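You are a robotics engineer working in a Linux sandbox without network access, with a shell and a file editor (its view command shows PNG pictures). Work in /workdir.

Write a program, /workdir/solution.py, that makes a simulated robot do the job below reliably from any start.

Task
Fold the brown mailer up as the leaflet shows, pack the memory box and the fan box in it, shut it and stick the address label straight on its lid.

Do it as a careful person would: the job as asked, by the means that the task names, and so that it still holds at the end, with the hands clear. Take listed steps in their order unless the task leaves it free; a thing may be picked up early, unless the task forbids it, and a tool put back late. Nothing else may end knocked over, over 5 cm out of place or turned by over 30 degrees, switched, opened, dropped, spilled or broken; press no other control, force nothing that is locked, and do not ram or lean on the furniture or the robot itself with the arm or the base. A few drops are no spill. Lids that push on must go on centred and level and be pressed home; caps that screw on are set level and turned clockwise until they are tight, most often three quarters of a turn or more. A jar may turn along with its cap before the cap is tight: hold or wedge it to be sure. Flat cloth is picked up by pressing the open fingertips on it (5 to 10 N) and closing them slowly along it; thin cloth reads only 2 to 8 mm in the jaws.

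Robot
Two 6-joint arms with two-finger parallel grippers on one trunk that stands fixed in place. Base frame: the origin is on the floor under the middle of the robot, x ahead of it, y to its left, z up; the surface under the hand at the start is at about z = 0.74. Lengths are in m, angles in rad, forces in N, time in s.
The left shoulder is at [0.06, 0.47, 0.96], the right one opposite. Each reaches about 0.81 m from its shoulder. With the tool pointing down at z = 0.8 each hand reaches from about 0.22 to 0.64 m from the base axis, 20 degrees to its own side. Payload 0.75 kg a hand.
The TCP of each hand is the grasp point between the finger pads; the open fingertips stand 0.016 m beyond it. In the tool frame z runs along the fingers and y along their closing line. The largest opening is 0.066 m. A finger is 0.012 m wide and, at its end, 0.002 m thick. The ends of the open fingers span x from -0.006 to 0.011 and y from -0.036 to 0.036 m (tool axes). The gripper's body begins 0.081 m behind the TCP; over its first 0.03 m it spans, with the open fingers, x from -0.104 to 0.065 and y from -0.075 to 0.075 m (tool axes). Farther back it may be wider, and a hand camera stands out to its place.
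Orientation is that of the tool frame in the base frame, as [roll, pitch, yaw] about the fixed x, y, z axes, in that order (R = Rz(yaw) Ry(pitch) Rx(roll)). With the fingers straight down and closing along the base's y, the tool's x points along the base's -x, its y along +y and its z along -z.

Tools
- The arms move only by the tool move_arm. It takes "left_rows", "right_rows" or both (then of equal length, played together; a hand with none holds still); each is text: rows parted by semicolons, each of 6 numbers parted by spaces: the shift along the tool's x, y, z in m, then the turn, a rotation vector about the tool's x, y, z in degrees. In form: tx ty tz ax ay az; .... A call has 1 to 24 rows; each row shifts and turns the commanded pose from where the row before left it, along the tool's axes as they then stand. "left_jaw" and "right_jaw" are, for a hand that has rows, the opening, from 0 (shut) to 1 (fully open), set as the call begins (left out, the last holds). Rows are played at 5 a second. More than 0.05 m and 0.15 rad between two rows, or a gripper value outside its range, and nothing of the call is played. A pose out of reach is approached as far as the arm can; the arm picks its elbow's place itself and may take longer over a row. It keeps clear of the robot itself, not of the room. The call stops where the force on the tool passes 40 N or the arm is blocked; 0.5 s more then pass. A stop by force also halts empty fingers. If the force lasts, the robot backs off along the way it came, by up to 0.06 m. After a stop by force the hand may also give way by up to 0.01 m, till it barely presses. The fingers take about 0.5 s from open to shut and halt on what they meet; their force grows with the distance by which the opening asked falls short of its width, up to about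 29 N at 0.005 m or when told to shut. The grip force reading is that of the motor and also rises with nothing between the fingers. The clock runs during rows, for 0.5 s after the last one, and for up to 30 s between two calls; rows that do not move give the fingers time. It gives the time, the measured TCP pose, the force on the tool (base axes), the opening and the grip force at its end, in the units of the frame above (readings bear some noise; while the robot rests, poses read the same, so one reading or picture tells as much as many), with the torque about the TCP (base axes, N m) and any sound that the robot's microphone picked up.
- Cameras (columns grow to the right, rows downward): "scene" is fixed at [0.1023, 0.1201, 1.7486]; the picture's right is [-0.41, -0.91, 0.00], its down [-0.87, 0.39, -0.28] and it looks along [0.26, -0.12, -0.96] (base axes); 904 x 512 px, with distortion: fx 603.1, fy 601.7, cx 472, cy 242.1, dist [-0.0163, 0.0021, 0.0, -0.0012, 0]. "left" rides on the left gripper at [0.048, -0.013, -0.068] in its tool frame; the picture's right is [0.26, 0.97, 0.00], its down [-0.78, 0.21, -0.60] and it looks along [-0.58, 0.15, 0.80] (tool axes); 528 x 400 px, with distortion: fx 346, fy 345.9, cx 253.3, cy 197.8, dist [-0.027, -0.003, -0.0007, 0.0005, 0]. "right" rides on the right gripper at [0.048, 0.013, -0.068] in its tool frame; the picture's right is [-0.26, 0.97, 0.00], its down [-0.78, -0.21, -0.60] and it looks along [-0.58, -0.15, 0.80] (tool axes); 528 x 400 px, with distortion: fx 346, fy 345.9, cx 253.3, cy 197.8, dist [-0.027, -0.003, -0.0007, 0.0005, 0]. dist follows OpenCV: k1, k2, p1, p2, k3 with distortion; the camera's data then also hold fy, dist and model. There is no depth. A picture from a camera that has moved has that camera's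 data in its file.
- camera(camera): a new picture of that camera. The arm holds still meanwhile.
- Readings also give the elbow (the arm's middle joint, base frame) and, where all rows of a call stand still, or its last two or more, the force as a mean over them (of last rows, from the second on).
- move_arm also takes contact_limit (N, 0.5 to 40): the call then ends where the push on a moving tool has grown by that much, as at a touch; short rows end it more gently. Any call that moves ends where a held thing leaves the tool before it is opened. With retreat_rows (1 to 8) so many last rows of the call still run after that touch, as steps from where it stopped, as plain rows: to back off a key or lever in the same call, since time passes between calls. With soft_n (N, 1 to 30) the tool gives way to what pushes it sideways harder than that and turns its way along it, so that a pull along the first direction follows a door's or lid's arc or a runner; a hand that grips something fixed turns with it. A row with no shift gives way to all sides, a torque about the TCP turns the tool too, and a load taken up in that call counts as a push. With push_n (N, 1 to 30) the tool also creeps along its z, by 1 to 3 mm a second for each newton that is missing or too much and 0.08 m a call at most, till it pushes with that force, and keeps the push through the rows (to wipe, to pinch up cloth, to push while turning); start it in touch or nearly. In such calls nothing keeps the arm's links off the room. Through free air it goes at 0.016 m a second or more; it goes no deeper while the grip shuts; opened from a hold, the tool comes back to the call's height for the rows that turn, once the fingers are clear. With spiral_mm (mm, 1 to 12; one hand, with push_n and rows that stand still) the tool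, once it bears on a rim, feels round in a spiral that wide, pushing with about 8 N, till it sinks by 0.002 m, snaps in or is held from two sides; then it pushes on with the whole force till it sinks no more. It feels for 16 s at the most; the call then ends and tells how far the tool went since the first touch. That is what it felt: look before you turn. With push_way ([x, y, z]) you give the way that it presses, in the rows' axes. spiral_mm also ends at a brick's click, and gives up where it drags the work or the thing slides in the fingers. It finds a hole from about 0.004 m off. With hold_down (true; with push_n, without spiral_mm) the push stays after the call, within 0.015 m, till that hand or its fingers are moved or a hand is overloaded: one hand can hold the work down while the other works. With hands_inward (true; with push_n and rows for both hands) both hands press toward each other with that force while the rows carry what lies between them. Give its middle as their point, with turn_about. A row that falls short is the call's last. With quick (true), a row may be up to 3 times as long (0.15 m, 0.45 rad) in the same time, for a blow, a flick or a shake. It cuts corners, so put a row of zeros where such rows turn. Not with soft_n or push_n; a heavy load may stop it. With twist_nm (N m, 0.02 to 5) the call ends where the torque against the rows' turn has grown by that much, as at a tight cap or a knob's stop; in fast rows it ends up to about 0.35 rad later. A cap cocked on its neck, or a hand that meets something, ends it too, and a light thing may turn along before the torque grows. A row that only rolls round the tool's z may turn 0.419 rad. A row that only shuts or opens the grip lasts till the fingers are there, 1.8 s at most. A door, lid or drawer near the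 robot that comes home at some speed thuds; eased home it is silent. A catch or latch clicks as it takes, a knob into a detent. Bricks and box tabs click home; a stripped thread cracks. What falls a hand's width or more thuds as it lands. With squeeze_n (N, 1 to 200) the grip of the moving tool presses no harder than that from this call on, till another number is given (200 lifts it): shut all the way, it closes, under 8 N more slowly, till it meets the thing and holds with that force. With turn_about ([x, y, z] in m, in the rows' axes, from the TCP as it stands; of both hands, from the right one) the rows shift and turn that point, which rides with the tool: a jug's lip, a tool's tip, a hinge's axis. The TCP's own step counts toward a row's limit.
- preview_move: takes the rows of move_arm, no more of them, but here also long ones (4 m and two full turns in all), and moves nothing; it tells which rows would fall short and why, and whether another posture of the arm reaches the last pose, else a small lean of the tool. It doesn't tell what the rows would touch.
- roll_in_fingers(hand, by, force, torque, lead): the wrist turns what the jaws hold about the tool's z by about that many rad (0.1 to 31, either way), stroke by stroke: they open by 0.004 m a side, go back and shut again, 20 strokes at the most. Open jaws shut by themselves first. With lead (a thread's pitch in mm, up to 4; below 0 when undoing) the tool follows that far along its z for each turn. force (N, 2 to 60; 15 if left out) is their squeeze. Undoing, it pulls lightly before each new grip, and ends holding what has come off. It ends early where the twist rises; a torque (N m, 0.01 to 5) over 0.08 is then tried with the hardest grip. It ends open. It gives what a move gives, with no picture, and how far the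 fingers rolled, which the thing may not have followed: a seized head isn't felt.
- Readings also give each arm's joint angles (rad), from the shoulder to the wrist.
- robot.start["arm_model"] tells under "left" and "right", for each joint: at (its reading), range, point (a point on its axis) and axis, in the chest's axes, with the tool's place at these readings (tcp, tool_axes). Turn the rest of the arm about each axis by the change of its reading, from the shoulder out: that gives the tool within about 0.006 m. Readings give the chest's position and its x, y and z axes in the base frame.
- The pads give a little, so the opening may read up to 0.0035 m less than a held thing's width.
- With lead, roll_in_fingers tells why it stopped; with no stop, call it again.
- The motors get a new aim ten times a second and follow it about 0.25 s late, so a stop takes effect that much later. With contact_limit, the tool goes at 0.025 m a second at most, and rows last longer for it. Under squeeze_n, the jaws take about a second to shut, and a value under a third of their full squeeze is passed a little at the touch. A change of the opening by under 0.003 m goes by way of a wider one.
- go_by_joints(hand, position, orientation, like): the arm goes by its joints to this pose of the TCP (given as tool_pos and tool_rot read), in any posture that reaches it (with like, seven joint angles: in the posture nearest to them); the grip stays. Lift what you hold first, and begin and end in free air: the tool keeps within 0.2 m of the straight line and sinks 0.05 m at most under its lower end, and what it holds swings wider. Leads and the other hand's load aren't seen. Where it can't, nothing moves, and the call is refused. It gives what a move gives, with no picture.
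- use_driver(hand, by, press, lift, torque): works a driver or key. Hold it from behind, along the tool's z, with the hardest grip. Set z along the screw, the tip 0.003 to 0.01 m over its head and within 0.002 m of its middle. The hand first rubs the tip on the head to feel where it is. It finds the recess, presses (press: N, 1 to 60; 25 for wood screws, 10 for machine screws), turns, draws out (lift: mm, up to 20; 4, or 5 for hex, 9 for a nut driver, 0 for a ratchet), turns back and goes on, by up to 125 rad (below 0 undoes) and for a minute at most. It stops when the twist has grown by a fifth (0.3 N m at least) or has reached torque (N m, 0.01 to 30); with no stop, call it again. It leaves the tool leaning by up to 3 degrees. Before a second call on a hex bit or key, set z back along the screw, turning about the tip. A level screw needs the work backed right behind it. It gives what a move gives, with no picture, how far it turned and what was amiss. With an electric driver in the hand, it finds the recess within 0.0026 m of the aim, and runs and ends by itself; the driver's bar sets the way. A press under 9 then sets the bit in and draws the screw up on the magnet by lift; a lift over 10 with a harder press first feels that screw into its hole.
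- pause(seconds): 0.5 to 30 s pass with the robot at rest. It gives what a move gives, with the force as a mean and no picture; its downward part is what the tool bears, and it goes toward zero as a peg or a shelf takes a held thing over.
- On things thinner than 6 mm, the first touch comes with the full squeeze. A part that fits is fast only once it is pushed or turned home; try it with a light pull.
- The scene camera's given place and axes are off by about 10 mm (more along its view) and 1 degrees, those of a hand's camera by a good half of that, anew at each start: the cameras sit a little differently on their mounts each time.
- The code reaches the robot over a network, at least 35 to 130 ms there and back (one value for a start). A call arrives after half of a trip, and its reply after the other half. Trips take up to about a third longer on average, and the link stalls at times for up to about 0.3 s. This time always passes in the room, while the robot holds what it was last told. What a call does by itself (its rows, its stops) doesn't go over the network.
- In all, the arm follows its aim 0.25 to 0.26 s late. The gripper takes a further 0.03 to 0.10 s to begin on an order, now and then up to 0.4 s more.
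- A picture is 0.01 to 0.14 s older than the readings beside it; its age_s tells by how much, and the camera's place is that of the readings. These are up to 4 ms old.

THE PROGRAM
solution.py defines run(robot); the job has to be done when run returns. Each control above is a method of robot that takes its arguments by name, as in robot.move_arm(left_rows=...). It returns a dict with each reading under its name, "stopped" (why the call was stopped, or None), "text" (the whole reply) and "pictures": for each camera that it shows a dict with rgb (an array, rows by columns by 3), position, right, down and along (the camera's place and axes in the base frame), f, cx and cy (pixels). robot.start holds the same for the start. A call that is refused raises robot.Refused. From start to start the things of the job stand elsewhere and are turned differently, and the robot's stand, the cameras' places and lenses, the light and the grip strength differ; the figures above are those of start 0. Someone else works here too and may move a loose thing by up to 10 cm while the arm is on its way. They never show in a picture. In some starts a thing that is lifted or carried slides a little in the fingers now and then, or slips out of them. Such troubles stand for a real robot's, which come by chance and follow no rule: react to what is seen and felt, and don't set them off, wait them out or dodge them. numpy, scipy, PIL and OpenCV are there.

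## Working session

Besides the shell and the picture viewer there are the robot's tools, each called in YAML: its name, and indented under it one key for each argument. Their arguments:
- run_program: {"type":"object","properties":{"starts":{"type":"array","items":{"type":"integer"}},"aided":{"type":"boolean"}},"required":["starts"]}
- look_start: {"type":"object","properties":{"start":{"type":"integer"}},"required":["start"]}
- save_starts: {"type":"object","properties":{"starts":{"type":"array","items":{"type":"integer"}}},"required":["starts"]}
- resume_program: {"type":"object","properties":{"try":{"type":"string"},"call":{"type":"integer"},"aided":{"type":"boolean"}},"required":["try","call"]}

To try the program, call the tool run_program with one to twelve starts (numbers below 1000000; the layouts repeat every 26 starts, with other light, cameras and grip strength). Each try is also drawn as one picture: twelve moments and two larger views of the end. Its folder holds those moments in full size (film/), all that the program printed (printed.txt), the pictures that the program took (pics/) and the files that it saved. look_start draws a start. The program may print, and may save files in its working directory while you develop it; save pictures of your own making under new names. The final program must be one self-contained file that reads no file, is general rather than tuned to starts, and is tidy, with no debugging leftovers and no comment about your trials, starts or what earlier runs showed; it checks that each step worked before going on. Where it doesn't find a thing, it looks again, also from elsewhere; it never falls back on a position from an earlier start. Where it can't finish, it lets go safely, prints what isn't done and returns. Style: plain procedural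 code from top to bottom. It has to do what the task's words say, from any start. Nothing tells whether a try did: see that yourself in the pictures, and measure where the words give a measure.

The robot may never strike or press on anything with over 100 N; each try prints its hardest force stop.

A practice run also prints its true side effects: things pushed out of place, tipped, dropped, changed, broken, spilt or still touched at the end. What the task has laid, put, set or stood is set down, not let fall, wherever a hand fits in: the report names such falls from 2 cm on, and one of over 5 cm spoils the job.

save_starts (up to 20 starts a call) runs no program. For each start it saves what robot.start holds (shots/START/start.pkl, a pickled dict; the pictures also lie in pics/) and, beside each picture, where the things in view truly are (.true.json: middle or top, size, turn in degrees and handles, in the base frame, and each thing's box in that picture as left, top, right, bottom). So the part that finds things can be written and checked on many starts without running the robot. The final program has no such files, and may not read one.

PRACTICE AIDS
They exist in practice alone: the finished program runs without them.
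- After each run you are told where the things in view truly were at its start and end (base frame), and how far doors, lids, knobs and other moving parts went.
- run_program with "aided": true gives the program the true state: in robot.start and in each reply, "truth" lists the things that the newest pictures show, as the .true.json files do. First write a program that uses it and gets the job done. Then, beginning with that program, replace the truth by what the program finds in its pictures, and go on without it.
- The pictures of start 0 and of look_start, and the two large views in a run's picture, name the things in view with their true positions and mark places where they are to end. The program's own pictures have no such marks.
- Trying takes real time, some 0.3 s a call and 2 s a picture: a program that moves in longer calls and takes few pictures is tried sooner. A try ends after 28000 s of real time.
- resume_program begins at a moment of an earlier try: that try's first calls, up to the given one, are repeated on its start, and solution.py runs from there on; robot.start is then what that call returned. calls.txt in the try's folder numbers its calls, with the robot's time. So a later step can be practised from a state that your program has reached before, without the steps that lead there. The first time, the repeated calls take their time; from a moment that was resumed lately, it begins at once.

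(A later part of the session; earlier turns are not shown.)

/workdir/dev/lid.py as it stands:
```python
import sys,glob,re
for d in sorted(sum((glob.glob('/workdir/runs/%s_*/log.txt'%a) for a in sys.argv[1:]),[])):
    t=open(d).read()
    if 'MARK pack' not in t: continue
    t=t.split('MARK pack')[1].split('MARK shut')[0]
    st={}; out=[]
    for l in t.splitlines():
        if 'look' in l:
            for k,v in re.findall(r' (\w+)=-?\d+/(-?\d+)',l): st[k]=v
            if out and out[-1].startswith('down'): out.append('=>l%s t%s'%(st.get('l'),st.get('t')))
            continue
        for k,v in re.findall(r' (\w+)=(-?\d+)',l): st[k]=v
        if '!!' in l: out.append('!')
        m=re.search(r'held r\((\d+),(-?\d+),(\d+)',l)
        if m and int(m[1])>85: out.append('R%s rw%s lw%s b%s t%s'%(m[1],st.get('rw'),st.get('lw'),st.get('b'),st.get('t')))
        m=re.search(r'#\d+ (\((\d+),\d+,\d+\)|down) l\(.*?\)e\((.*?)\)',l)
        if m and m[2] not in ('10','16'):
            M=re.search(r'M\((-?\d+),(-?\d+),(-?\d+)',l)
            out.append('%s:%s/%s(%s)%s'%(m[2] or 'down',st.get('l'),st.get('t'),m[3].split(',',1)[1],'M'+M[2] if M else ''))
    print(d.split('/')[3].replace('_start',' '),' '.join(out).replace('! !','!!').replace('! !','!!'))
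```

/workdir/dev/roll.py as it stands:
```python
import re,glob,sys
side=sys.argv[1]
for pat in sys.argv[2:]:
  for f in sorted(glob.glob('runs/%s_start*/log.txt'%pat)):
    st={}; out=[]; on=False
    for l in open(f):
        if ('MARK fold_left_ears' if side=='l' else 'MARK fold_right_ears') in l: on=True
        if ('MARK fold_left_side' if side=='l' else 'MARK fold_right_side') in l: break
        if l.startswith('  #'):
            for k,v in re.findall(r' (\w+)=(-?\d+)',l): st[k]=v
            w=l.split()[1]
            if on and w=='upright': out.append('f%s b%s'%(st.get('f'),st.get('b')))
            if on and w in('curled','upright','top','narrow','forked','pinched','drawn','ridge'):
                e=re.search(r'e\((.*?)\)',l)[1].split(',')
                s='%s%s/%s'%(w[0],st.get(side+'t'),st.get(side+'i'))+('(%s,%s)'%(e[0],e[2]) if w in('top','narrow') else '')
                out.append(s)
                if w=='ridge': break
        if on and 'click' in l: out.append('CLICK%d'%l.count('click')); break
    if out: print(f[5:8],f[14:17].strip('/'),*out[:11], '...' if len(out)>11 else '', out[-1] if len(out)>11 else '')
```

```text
truly, parts that move: brown mailer left front ear turns from 90 (shut) to 0 (open) degrees: -0 at the start, -22 to 144.3 on the way, 89.5 at the end; brown mailer left outer wall turns from 90 (shut) to 0 (open) degrees: -0 at the start, -1 to 90.4 on the way, 89.6 at the end; brown mailer front wall turns from 90 (shut) to 0 (open) degrees: 0 at the start, 0 to 146.1 on the way, 85.8 at the end; brown mailer left wall top turns from 90 (shut) to 0 (open) degrees: 0 at the start, -0.9 to 98.3 on the way, 92.5 at the end; brown mailer left inner wall turns from 90 (shut) to 0 (open) degrees: 0 at the start, 0 to 110.1 on the way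, 86.8 at the end; brown mailer left back ear turns from 90 (shut) to 0 (open) degrees: 0 at the start, -45.3 to 147.5 on the way, 89.5 at the end; brown mailer back wall turns from 90 (shut) to 0 (open) degrees: -0 at the start, -0.1 to 152.4 on the way, 90.3 at the end; brown mailer right front ear turns from 90 (shut) to 0 (open) degrees: -0 at the start, -22 to 151.8 on the way, 89.5 at the end

start 243: the program ran to its end; ended at 1606 s after 824 calls; force stops 0; side effects: none; picture: runs/087_start243/film.png
truly, at the start (base frame, m): brown mailer middle [0.406, 0.35, 0.741], turned -65.0 degrees; memory box middle [0.517, -0.026, 0.748], turned -107.0 degrees; brown mailer inside top [0.41, 0.352, 0.743], turned -65.0 degrees; fan box middle [0.379, 0.068, 0.751], turned -88.0 degrees; address label middle [0.401, -0.208, 0.815], turned -73.0 degrees; label feeder middle [0.426, -0.201, 0.777], turned -73.0 degrees; brown mailer left outer wall middle [0.352, 0.466, 0.741], turned to -0.0 degrees (shut 90.0, open 0.0); brown mailer left back ear middle [0.438, 0.492, 0.741], turned to 0.0 degrees (shut 90.0, open 0.0); brown mailer back wall middle [0.488, 0.389, 0.741], turned to -0.0 degrees (shut 90.0, open 0.0); brown mailer left wall top middle [0.336, 0.5, 0.741], turned to 0.0 degrees (shut 90.0, open 0.0); brown mailer right front ear middle [0.374, 0.208, 0.741], turned to -0.0 degrees (shut 90.0, open 0.0); brown mailer right inner wall middle [0.492, 0.168, 0.741], turned to 0.0 degrees (shut 90.0, open 0.0); brown mailer left front ear middle [0.277, 0.417, 0.741], turned to -0.0 degrees (shut 90.0, open 0.0); brown mailer front wall middle [0.324, 0.312, 0.741], turned to 0.0 degrees (shut 90.0, open 0.0); mailer leaflet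 middle [0.68, -0.071, 0.873], turned -92.0 degrees; brown mailer left inner wall middle [0.32, 0.533, 0.741], turned to 0.0 degrees (shut 90.0, open 0.0)
truly, at the end (base frame, m): brown mailer middle [0.384, 0.168, 0.741], turned -73.0 degrees; address label middle [0.395, 0.15, 0.809], turned -73.0 degrees; brown mailer lid middle [0.388, 0.169, 0.807], turned to 93.8 degrees (shut 90.0, open 0.0); brown mailer right wall top middle [0.411, 0.082, 0.809], turned to 94.7 degrees (shut 90.0, open 0.0); brown mailer right lid wing middle [0.412, 0.092, 0.782], turned to 92.2 degrees (shut 90.0, open 0.0); brown mailer tuck flap middle [0.334, 0.153, 0.774], turned to 85.5 degrees (shut 90.0, open 0.0); brown mailer front wall middle [0.328, 0.151, 0.775], turned to 85.2 degrees (shut 90.0, open 0.0); brown mailer left wall top middle [0.358, 0.254, 0.809], turned to 92.1 degrees (shut 90.0, open 0.0); brown mailer right front ear middle [0.378, 0.072, 0.776], turned to 89.5 degrees (shut 90.0, open 0.0); brown mailer right inner wall middle [0.41, 0.086, 0.775], turned to 84.7 degrees (shut 90.0, open 0.0); brown mailer right outer wall middle [0.412, 0.079, 0.776], turned to 89.6 degrees (shut 90.0, open 0.0); brown mailer back wall middle [0.439, 0.185, 0.776], turned to 88.6 degrees (shut 90.0, open 0.0); brown mailer left inner wall middle [0.359, 0.251, 0.776], turned to 87.3 degrees (shut 90.0, open 0.0); brown mailer left front ear middle [0.325, 0.244, 0.776], turned to 89.5 degrees (shut 90.0, open 0.0); brown mailer left outer wall middle [0.357, 0.258, 0.776], turned to 89.6 degrees (shut 90.0, open 0.0); label feeder middle [0.426, -0.201, 0.777], turned -73.0 degrees
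truly, parts that move: brown mailer left outer wall turns from 90 (shut) to 0 (open) degrees: -0 at the start, -0.3 to 90.4 on the way, 89.6 at the end; brown mailer left back ear turns from 90 (shut) to 0 (open) degrees: 0 at the start, -37.9 to 144.4 on the way, 89.5 at the end; brown mailer back wall turns from 90 (shut) to 0 (open) degrees: -0 at the start, -0.1 to 150.5 on the way, 88.6 at the end; brown mailer left wall top turns from 90 (shut) to 0 (open) degrees: 0 at the start, -1.1 to 97.7 on the way, 92.1 at the end; brown mailer right front ear turns from 90 (shut) to 0 (open) degrees: -0 at the start, -20.5 to 152.7 on the way, 89.5 at the end; brown mailer right inner wall turns from 90 (shut) to 0 (open) degrees: 0 at the start, 0 to 110.1 on the way, 84.7 at the end; brown mailer left front ear turns from 90 (shut) to 0 (open) degrees: -0 at the start, -20.5 to 139.4 on the way, 89.5 at the end; brown mailer front wall turns from 90 (shut) to 0 (open) degrees: 0 at the start, 0 to 145.5 on the way, 85.2 at the end
```

```bash
cd /workdir; dev/s 087 | cut -c1-260; python3 dev/roll.py l 087 | cut -c1-150
```

```text
087_start232 fm:82 ft:10 mr:23 ff:42 fb:72 fle:49 fls:65 fre:58 frs:52 frw:22 p:164 s:102 ptl:15 sl:95 f:15
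087_start233 fm:75 ft:10 mr:2 ff:58 fb:68 fle:51 fls:67 fre:48 frs:47 frw:23 p:138 BAD#691 s:105 ptl:13 sl:96 f:15
087_start234 fm:76 ft:10 mr:24 ff:60 fb:64 fle:52 fls:66 fre:50 frs:49 frw:23 p:116 BAD#690 s:101 ptl:14 sl:96 f:15
087_start235 fm:86 ft:34 mr:2 ff:53 fb:69 fle:49 fls:65 fre:55 frs:49 frw:23 p:136 s:105 ptl:14 sl:95 f:15
087_start236 fm:84 ft:10 mr:26 ff:47 fb:71 fle:50 BAD#359 fls:72 fre:51 frs:51 frw:22 p:111 s:104 ptl:14 sl:98 BAD#829 f:22
087_start237 fm:76 ft:10 mr:2 ff:60 fb:65 fle:50 fls:67 fre:51 frs:48 frw:23 p:146 s:155 ptl:13 sl:97 f:22
087_start238 fm:77 ft:10 mr:48 ff:56 fb:67 fle:48 fls:68 fre:59 frs:50 frw:29 p:131 BAD#746 s:104 ptl:14 sl:95 f:15
087_start239 fm:76 ft:10 mr:2 ff:54 fb:63 fle:51 fls:69 fre:52 frs:49 frw:22 p:141 [(left hand): force on tool passed ] BAD#704 s:116 ptl:13 sl:95 BAD#831 f:22
087_start240 fm:78 ft:10 mr:22 ff:54 fb:67 fle:50 fls:66 fre:59 frs:50 frw:22 p:120 s:121 ptl:14 sl:97 f:15
087_start241 fm:77 ft:10 mr:24 ff:46 fb:68 fle:52 fls:73 fre:60 frs:51 frw:23 p:133 s:106 ptl:14 sl:96 f:15
087_start242 fm:78 ft:10 mr:27 ff:48 fb:70 fle:49 fls:66 fre:50 frs:48 frw:24 p:131 s:101 ptl:14 sl:97 f:21
087_start243 fm:80 ft:10 mr:25 ff:54 fb:66 fle:49 fls:65 BAD#384 fre:48 frs:49 frw:23 p:116 s:107 ptl:14 sl:97 f:21
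087 232 c53/13 f83 b87 u29/27 t65/51(1,3) n92/29(-7,-1) f97/53 p70/110 CLICK2  
087 233 c51/20 f81 b85 u31/29 t74/50(1,2) n91/51(-3,-4) f91/62 p70/110 CLICK2  
087 234 c56/14 f83 b91 u30/25 t68/53(1,2) n93/33(-5,-0) f93/56 p70/110 CLICK2  
087 235 c52/17 f82 b90 u31/26 t73/46(1,3) n93/50(-3,-4) f97/50 p70/110 CLICK2  
087 236 c49/20 f83 b90 u29/29 t69/50(1,3) n90/53(-3,-3) f90/53 p83/84 d83/84 p70/110 CLICK2  
087 237 c54/17 f83 b90 u32/29 t68/55(1,3) n82/30(-6,0) f90/59 p69/111 CLICK2  
087 238 c52/21 f82 b89 u27/29 t71/50(1,3) n91/51(-3,-3) f83/69 p70/110 CLICK2  
087 239 c51/14 f83 b86 u27/26 t71/47(1,3) n97/46(-3,-4) f97/51 p68/112 CLICK2  
087 240 c51/20 f81 b86 u31/30 t64/54(2,3) n83/27(-7,-0) f90/61 p70/110 CLICK2  
087 241 c55/11 f83 b86 u33/27 t70/52(1,2) n92/52(-4,-3) f92/52 p70/110 CLICK2  
087 242 c58/7 f87 b90 u35/24 t76/44(-0,2) n96/26(-6,-1) f96/52 p70/110 CLICK2  
087 243 c54/13 f82 b90 u29/27 t72/48(1,2) n95/34(-5,-0) f95/52 p70/110 CLICK2  
```

```bash
cd /workdir && ls dev && python3 dev/lid.py 087
```

```text
_e.py
b
cal.pkl
calfit.py
calfit2.py
calfit3.py
caltest.py
calvals.py
core.py
data.py
dbg.py
ed.py
final
flatfit.py
geo.py
kin.py
layouts.py
leaflets.json
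lid.py
m
mk.py
mock.py
mont.py
old
opt.py
part_1model.py
part_2travel.py
part_3see.py
part_4find.py
part_5boxes.py
part_6erect.py
part_7shut.py
part_8label.py
part_9run.py
r
roll.py
s
tables.json
tc.py
top.py
tt.py
tv.py
087 232 R88 rwNone lw95 bNone t57 28:30/104(1,0) 45:43/113(2,2) 55:54/113(2,1) 65:66/113(1,-2) ! down:90/89(1,1) =>l92 t88
087 233 R88 rwNone lw95 bNone t57 28:32/101(2,4) 45:45/113(3,4) 55:55/113(3,4) 65:65/113(2,1) down:94/85(2,-2) =>l94 t85
087 234 R88 rwNone lw95 bNone t57 28:30/105(3,2) 45:46/112(4,3) 55:56/112(4,1) ! 65:66/112(6,4) down:93/86(5,-0) =>l95 t84
087 235 R87 rwNone lw95 bNone t57 28:34/97(2,5) 45:47/109(2,6) 55:57/109(1,5) 65:66/109(1,3) ! down:87/90(3,7) =>l95 t84
087 236 R88 rwNone lw96 bNone t58 28:30/102(3,3) 45:44/112(3,6) 55:53/112(3,4) 65:63/112(5,3) ! down:90/89(1,1) =>l91 t89
087 237 R89 rwNone lw94 bNone t57 28:24/107(1,5)M-3 45:38/125(3,5)M-5 55:43/130(4,5)M-9 65:55/130(3,2)M-13 down:68/127(25,22)M-12 =>l42 t78 R88 rw95 lw94 b91 t78 43:42/78(1,1) 43:42/93(-1,1) 43:49/106(-0,1) 45:49/114(-2,-0) 55:62/119(-1,0) 65:62/112(-0,-0) down:92/88(1,-2) =>l90 t90
087 238 R90 rwNone lw95 bNone t56 28:26/105(2,4) 45:39/116(2,6) 55:50/116(1,5) 65:62/116(1,3) ! down:89/90(1,0) =>l90 t89
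087 239 !! R87 rwNone lw96 bNone t54 28:33/98(1,3) 45:47/109(1,5) 55:55/109(0,2) 65:66/109(1,1) down:95/84(0,-3) =>l95 t84
087 240 R89 rwNone lw94 bNone t58 R86 rwNone lw94 bNone t58 28:28/103(1,4) 45:42/115(3,6) 55:51/115(2,5) 65:62/115(1,1) ! down:87/92(2,2) =>l88 t91
087 241 R88 rwNone lw93 bNone t57 28:28/101(3,6) 45:46/114(5,5) ! 55:53/114(7,8) 65:61/114(7,4) ! down:88/91(2,2)M2 =>l88 t90
087 242 R87 rwNone lw94 b86 t56 28:30/100(1,5) 45:43/114(4,6) 55:54/114(2,4) 65:63/114(3,3) ! down:90/89(2,0) =>l91 t88
087 243 R88 rwNone lw95 bNone t58 28:29/103(2,3) 45:43/114(4,5) 55:53/114(2,4) 65:63/114(2,2) down:94/86(1,-2) =>l94 t86
```

```bash
cd /workdir && cat dev/part_7shut.py
```

```text
# ---------------------------------------------------------------- packing

LEAN = 9


def in_tray(name):
    """The boxes lie one on the other in the middle, where the wings and the tuck flap pass them."""
    return mailer['pose'] @ shift(-1, -4, 3 + (name != now['lower box']) * SHAPES[now['lower box']][:, 2].max())


def overhang(name):
    """How far a box reaches out of the room that is meant for it."""
    return (np.abs(apply(inv(in_tray(name)) @ things[name], SHAPES[name])[:, :2] - (0, 5)) - (73, 39)).max()


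def fetch(name):
    """Brings a box to where the left hand can take it for packing, or at least nearer to that."""
    def nearer(place):
        return apart(place, MIDDLE) < apart(things[name], MIDDLE) - 50

    for suits, hand in product((lambda place: packing_hold(name, place) is not None, nearer), (R, L)):
        if shift_box(hand, name, suits):
            return
    raise Failed('no hand reaches the ' + name)


def lower_in(name, hold):
    """The hand comes down ahead of the folded wing and leans away from the upright lid."""
    end = turn(UP, 0 if hold[0, 0] > 0 else 180)
    place = above(in_tray(name), 4) @ turn((1, 0, 0), LEAN, (0, -24, 0))
    bring_box(L, name, SLANTS[0], hold, place @ shift(0, -12, 92 - place[2, 3]) @ end, exactly=True)
    move(L, place @ shift(0, 0, 70 - place[2, 3]) @ end @ hold, step=8)
    set_down(L, name, hold, place @ end)
    move(L, behind(aim(L), 35))
    note(name, in_tray(name) @ end)


def straighten(name):
    hold = turn((1, 0, 0), LEAN) @ tool((0, 0, 9), 0)
    T = min(things[name], things[name] @ turn(UP, 180), key=lambda pose: askew(pose, mailer['pose'])) @ hold
    travel(L, behind(T, 80), np.ptp(SHAPES[name][:, 1]) + 11)
    move(L, T, step=10)
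    grip(L, 0)
    settle(L, above(in_tray(name) @ inv(T @ inv(hold)) @ where(L), 4))
    grip(L, width(L) + 8)
    move(L, behind(aim(L), 80), step=15)
    note(name, in_tray(name) @ hold @ inv(T) @ things[name])


def pack():
    bring_tray(PACKING)
    order = sorted(BOXES, key=lambda name: packing_hold(name, things[name]) is None)
    now['lower box'] = order[0]
    for name in order:
        while overhang(name) > 0:
            if overhang(name) >= 30:
                bring_tray(PACKING)
            with attempt():
                if overhang(name) < 30:
                    straighten(name)
                elif packing_hold(name, things[name]) is None:
                    fetch(name)
                    continue
                elif locate(L, name) and (hold := packing_hold(name, things[name])) is not None:
                    lower_in(name, hold)
            look()
            locate(L, name)
        del obstacles[name]


# ---------------------------------------------------------------- shutting the lid

def bend(name, holds, angle, seconds):
    """Takes a flap of the upright lid between the pads, in the best of these ways, and turns it about its crease."""
    def poses(hold, first, last):
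        return [mailer['pose'] @ T for T in folding(name, hold, {**creases, name: first}, {name: last})]

    hold = max(holds, key=lambda hold: ease(L, poses(hold, 0, angle)[::3], 3, [name]))
    log(name, 'ease %.0f' % ease(L, poses(hold, 0, angle)[::3], 3, [name]), '%.0f' % heading(hold[:, 2]))
    path, rest = poses(hold, creases[name], angle), 0.64 * (angle - 10)
    travel(L, behind(path[0], 55), 40, path)
    move(L, path[0], step=12)
    grip(L, 0)
    move(L, *path)
    tell(name + ' bent', [L])
    wait(seconds)
    move(L, *poses(hold, angle, rest))
    grip(L, 16)
    move(L, behind(aim(L), 55))
    creases[name] = rest


def crease_wing(side):
    """One open finger pushes the wing round; then the jaws pinch it against the lid."""
    def at(u, v):
        toward = 90 + s * np.interp(u, (70, 125), (90, 120))
        tilt = np.interp(u, (45, 125), (62, 40 if side == L else 70))
        return lid @ tool((s * u, v, 128), toward, tilt, toward) @ shift(0, s * 33, 0)

    s, name = SIDE[side], side + ' wing'
    lid = placed('lid') @ inv(panel({**FLAT, 'back': 90}, 'lid'))
    path = [at(82 + 46 * cos(a) + 4 * sin(a), 56.5 - 46 * sin(a) + 6 * cos(a))
            for a in np.linspace(min(creases[name], 90) - 20, 90, 11)] + [at(u, 14.5) for u in (70, 55, 37)]
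    travel(L, behind(path[0], 40), 66, path)
    move(L, *path, step=12)
    grip(L, 20)
    tell(name, [L])
    wait(8)
    move(L, at(50, 14.5), step=5)
    grip(L, 66)
    move(L, behind(aim(L), 85), step=10)
    creases[name] = 95


def fold_wing(side, held):
    """The fresh crease is broken in the grip, as a push hard enough for that would turn the tray."""
    s, name = SIDE[side], side + ' wing'
    with attempt(name):
        hold_down(held)
        if creases[name] < 20:
            bend(name, [bite(s * 120, 194, -90 - s * slant, up) for slant in (20, 40, 60) for up in (1, -1)], 65, 1)
        crease_wing(side)


def fold_right_wing():
    while creases['right wing'] < 88:
        turn_right_side_out()
        fold_wing(R, ON_LEFT_WALL)


def hold_beside_lid():
    """The right fingertips must lie far enough on the wall not to slip off, and yet stay out of the wing's way."""
    u = best = 87.5
    for _ in range(4):
        let_up()
        hold_down((u, -10, 75))
        look()
        miss = apply(inv(mailer['pose']), where(R)[:3, 3])[0] - best
        if -2 < miss < 2.5 and where(R)[2, 3] > 65:
            return
        u -= np.clip(0.7 * miss, -2, 2)
    raise Failed('the right hand does not come to lie on the wall')


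FORK = 50
SHUT = dict.fromkeys(('back', 'lid', 'tuck', 'left wing', 'right wing'), 90.)


def on_tuck(lid, tuck, reach):
    tip = apply(panel({**creases, 'back': 88, 'lid': lid + 2, 'tuck': tuck}, 'tuck'), (-20, 234 + reach, 0))
    lean = max(-10, lid - np.degrees(np.arccos((reach * sin(tuck) + 2) / FORK)))
    return mailer['pose'] @ tool(tip, 180, lean, 90) @ shift(0, FORK / 2, 0)


def on_lid(lid, lean):
    tip = apply(panel({**creases, 'back': 90, 'lid': lid}, 'lid'), (-20, 191, 0))
    return mailer['pose'] @ tool(tip, 180, lean, 90) @ shift(0, -FORK / 2, 0)


def lid_angle():
    return creases['lid'] + creases['back'] - 90


def lower_lid():
    """The open fingers straddle the fold: one keeps the tuck flap bent in while the other presses the lid down."""
    stages = np.maximum([(-20, creases['tuck'] - 8, 33), (10, 75, 33), (16, 92, 36), (28, 104, 42), (45, 112, 42),
                         (55, 113, 42), (65, 109, 42)], (lid_angle(), 0, 0))
    travel(L, above(on_tuck(*stages[0]), 30), FORK, [on_tuck(*stage) for stage in stages])
    for first, last in zip(stages, stages[1:]):
        move(L, *[on_tuck(*stage) for stage in np.linspace(first, last, 6)], step=12)
        if apart(where(L), on_tuck(*last)) > 17:
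            raise Failed('the lid sticks')
        if last[0] > 40:
            settle(L, on_tuck(*last), 3)
        tell(fmt(last), [L, R])
        if last[0] < 50 and where(R)[2, 3] < 65:
            raise Failed('the right hand has slipped off the wall')
    move(L, on_lid(68, 14), step=3, angle=3)
    tell('on lid', [L])


def press_lid():
    """Until the lid has been seen to stay down, the hands keep out of all the room where it can swing."""
    move(L, on_lid(80, 0), on_lid(91, -10), step=3, angle=3)
    bear(L, 8)
    tell('down', [L])
    wait(8)
    let_up()
    move(L, above(aim(L), 40), step=5, press=0 * UP)
    move(L, above(aim(L), 95), step=12)
    obstacles['swing'] = hull(apply(mailer['pose'], solid(oblong(-85, 85, -60, 60), 0, 180)))
    creases.update(SHUT)


def is_shut():
    return lid_angle() > 74


def shut():
    while not is_shut():
        if lid_angle() < 25:
            fold_right_wing()
            if creases['left wing'] < 20 or apart(mailer['pose'], off_edge(*SHUTTING)) > 45:
                bring_tray(off_edge(*SHUTTING))
        if creases['left wing'] < 88:
            fold_wing(L, ON_RIGHT_WALL)
        elif creases['tuck'] < 45 and lid_angle() < 25:
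            with attempt('tuck'):
                hold_down(ON_RIGHT_WALL)
                bend('tuck', [bite(-56, 277, toward, up) for toward in (-20, -32, -45) for up in (1, -1)], 100, 7)
        else:
            with attempt('lid', 'tuck'):
                if lid_angle() < 62:
                    hold_beside_lid()
                    lower_lid()
                else:
                    travel(L, above(on_lid(62, 14), 15), FORK)
                press_lid()
            obstacles.pop('swing', None)
    creases.update(SHUT)
```

```bash
cd /workdir && awk '/MARK pack/{p=1} /MARK shut/{p=0} p' runs/087_start239/log.txt | cut -c1-230 | head -60
```

```text
MARK pack 589 clock 1189 cpu 63 pics 80
#601 look 0.85 0.8s moved (-1.9,0.8,0.5) err (0.1,0.1,0.2)t0 
  #610 held r(81,-9,74)e(-1,2,0)F(-2,1,20)w59.9 rt=94 ri=86
left wing ease 25 -50
  #615 left wing bent l(-99,41,144)e(-0,-3,-0)F(1,7,-2)w1.4 lw=64
  #622 left wing l(-35,64,128)e(2,-3,-1)F(2,-4,2)w19.5 l=-4 lw=161
#632 look 0.74 0.8s moved (1.1,-2.2,1.1) err (-0.2,0.8,0.2)t0 lw=97/96 
tuck ease 10 -45
  !! 633 {'stopped': 'stopped in row 15 (left hand): the force on the tool passed its limit at 49 N (the readings are from after the'}
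NOWAY stopped in row 15 (left hand): the force on the tool passed its limit at 49 N (the readings are from after the stop); the commanded pose is now the measured one [ 15.  18.  78. -46.  22.  85.] [  1.  25.  76.  44.  94. -96.]
>> Trying again: stopped in row 15 (left hand): the force on the tool passed its limit at 49 N (the readings are from after the stop); the commanded pose is now the measured one
  !! 636 {'stopped': 'stopped in row 1 (left hand): the force on the tool passed its limit at 42 N (the readings are from after the '}
NOWAY stopped in row 1 (left hand): the force on the tool passed its limit at 42 N (the readings are from after the stop); the commanded pose is now the measured one [ 15.  17.  79. -44.  23.  84.] [ 13.  13.  90.  21.  94. -50.] 
#642 look 0.67 0.3s moved (0.2,-0.2,0.5) err (0.2,-0.4,0.7)t0 t=0/1 
#648 look 0.81 4.3s moved (0.2,-0.5,0.3) err (0.1,-0.7,0.5)t0 l=-8/-9 t=2/1 
  #649 held r(80,-8,75)e(0,-0,1)F(-2,-1,16)w60.2 l=-9 lw=96
tuck ease 10 -45
  #653 tuck bent l(-55,46,180)e(1,0,1)F(0,1,4)w1.9 l=-5 t=96
#663 look 0.82 0.8s moved (0.6,2.0,-0.7) err (-0.1,0.2,-0.2)t0 t=55/54 
  #671 held r(87,-10,75)e(1,1,-2)F(-6,2,21)w60.3 l=-8 t=54
#677 look 0.73 0.9s moved (0.0,0.2,1.0) err (-0.0,-0.5,-0.2)t0 
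  #679 (10,75,33) l(-21,34,178)e(-1,2,1)F(4,9,2)w50.1 r(87,-12,75)e(1,1,-2)F(-3,2,21)w60.2 l=14 t=72
  #680 (16,92,36) l(-21,21,164)e(-1,2,3)F(2,9,2)w50.1 r(87,-12,75)e(1,1,-2)F(-3,2,20)w60.2 l=18 t=86
  #681 (28,104,42) l(-21,1,140)e(-1,1,3)F(1,5,3)w50.2 r(87,-12,75)e(1,1,-2)F(-2,2,21)w60.3 l=33 t=98
  #685 (45,112,42) l(-19,-12,113)e(3,1,5)F(2,-1,8)w50.5 r(87,-13,75)e(1,1,-2)F(-2,2,21)w60.2 l=47 t=109
  #687 (55,113,42) l(-19,-17,102)e(1,0,2)F(3,3,1)w50.2 r(87,-13,75)e(1,0,-2)F(-2,1,21)w60.3 l=55
  #689 (65,109,42) l(-19,-24,88)e(1,1,1)F(1,1,5)w50.7 r(87,-13,75)e(1,0,-2)F(-2,1,22)w60.3 l=66
  #690 on lid l(-19,-26,92)e(1,2,2)F(-2,-5,2)w49.9 t=98
  #692 down l(-20,-34,72)e(-0,0,-3)F(0,-1,5)w50.4 l=95 t=84
#704 look 0.87 1.0s moved (0.7,0.8,0.1) err (0.7,0.3,-0.1)t0 l=80/95 t=90/84 lw=90/95 rw=90/96 BAD
```

```bash
cd /workdir && awk '/MARK pack/{p=1} /MARK shut/{p=0} p' runs/087_start237/log.txt | cut -c1-230 | head -60
```

```text
MARK pack 598 clock 1190 cpu 61 pics 78
#610 look 0.85 0.8s moved (-1.9,-3.9,0.3) err (0.0,-2.2,0.2)t0 
  #616 held r(80,-8,72)e(-1,-0,-2)F(-6,1,20)w60.3 rt=94 ri=86
left wing ease 25 -30
  #621 left wing bent l(-96,35,139)e(2,-1,-2)F(-0,6,-6)w2.1 M(2,3,-1)t1 lw=64
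  #628 left wing l(-35,60,128)e(2,-0,-0)F(-1,1,2)w18.4 M(2,1,-0)t0 lw=161
#638 look 0.83 0.7s moved (1.8,-0.0,0.9) err (-0.5,0.5,0.0)t0 l=3/-2 lw=94 
tuck ease 10 -45
  #644 tuck bent l(-55,28,176)e(1,-3,2)F(2,-4,6)w1.9 l=2 t=98 lw=94
#657 look 0.81 1.2s moved (1.2,1.9,-0.6) err (-0.2,1.2,0.4)t0 t=56/57 
  #664 held r(85,-11,73)e(-1,0,-4)F(-9,3,20)w61.0 t=57
#671 look 0.77 0.9s moved (3.0,-1.3,-0.1) err (0.8,0.7,0.3)t0 
  #680 held r(89,-10,74)e(-1,1,-4)F(-5,0,17)w60.8
#686 look 0.80 0.8s moved (0.8,1.7,0.2) err (0.7,2.3,-0.5)t1 
  #688 (10,75,33) l(-20,35,180)e(0,3,3)F(3,9,2)w50.1 r(88,-13,74)e(0,1,-4)F(-3,0,18)w60.8 M(-1,-3,0)t0 l=13 t=74
  #689 (16,92,36) l(-20,22,164)e(0,3,3)F(2,8,3)w50.2 r(89,-13,73)e(1,1,-5)F(-1,-1,20)w60.8 M(-1,-3,0)t0 t=93
  #690 (28,104,42) l(-20,2,143)e(0,1,5)F(3,6,4)w50.4 r(89,-13,73)e(1,1,-5)F(-2,-1,20)w60.8 M(-1,-3,0)t0 l=24 t=107
  #694 (45,112,42) l(-19,-10,112)e(3,3,5)F(2,2,8)w47.8 r(90,-12,72)e(1,1,-6)F(-1,0,20)w60.6 M(-2,-5,1)t0 l=38 t=125
  #697 (55,113,42) l(-20,-16,102)e(-0,4,5)F(-1,1,6)w48.7 r(90,-12,72)e(1,1,-6)F(-0,0,19)w60.6 M(-4,-9,3)t0 l=43 t=130
  #700 (65,109,42) l(-20,-24,87)e(0,3,2)F(0,2,3)w49.0 r(90,-11,72)e(2,2,-6)F(-1,-1,21)w61.0 M(-5,-13,6)t0 l=55
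  #701 on lid l(-20,-25,92)e(0,3,2)F(-2,-3,4)w53.4 M(-6,-15,7)t0
  #703 down l(-20,-10,97)e(0,25,22)F(-0,2,31)w54.5 M(-6,-12,7)t14 l=68 t=127
#714 look 0.91 1.4s moved (-7.4,-19.6,3.2) err (0.3,-0.4,-0.3)t0 l=43/42 t=77/78 lw=90/94 rw=90/95 
  #719 held r(88,-11,74)e(0,-0,-4)F(-8,2,18)w60.7 b=91 l=42 t=78
#725 look 0.87 0.5s moved (0.5,0.8,0.2) err (0.8,0.3,-0.2)t0 lw=90/94 rw=90/95 
  #728 (43,75,33) l(-20,-20,134)e(0,1,1)F(3,6,-1)w49.7 r(89,-12,73)e(3,-1,-5)F(-2,0,21)w60.8
  #730 (43,92,36) l(-19,-18,126)e(1,-1,1)F(3,5,-0)w50.0 r(90,-12,73)e(3,-1,-5)F(-2,-0,21)w60.8 t=93
  #732 (43,104,42) l(-19,-16,120)e(1,-0,1)F(3,5,-1)w49.8 r(90,-12,73)e(3,-1,-5)F(-1,0,20)w60.8 l=49 t=106
  #734 (45,112,42) l(-19,-14,113)e(1,-2,-0)F(-4,-8,2)w50.1 r(90,-12,73)e(3,-0,-5)F(-2,0,20)w60.8 t=114
  #736 (55,113,42) l(-19,-18,100)e(1,-1,0)F(4,3,0)w50.1 r(90,-12,73)e(3,-0,-5)F(-1,-0,20)w60.7 l=62 t=119
  #738 (65,109,42) l(-18,-25,87)e(2,-0,-0)F(-1,0,4)w49.9 r(90,-12,73)e(3,-0,-5)F(-1,-0,21)w60.8 t=112
  #739 on lid l(-19,-28,91)e(1,1,1)F(-3,-5,3)w49.9 l=66 t=101
  #741 down l(-20,-34,72)e(-0,1,-2)F(3,1,7)w49.5 l=92 t=88
#752 look 0.83 0.9s moved (-1.4,-0.5,-0.3) err (0.4,-0.1,0.5)t0 l=80/90 t=90/90 rw=90/95 
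```

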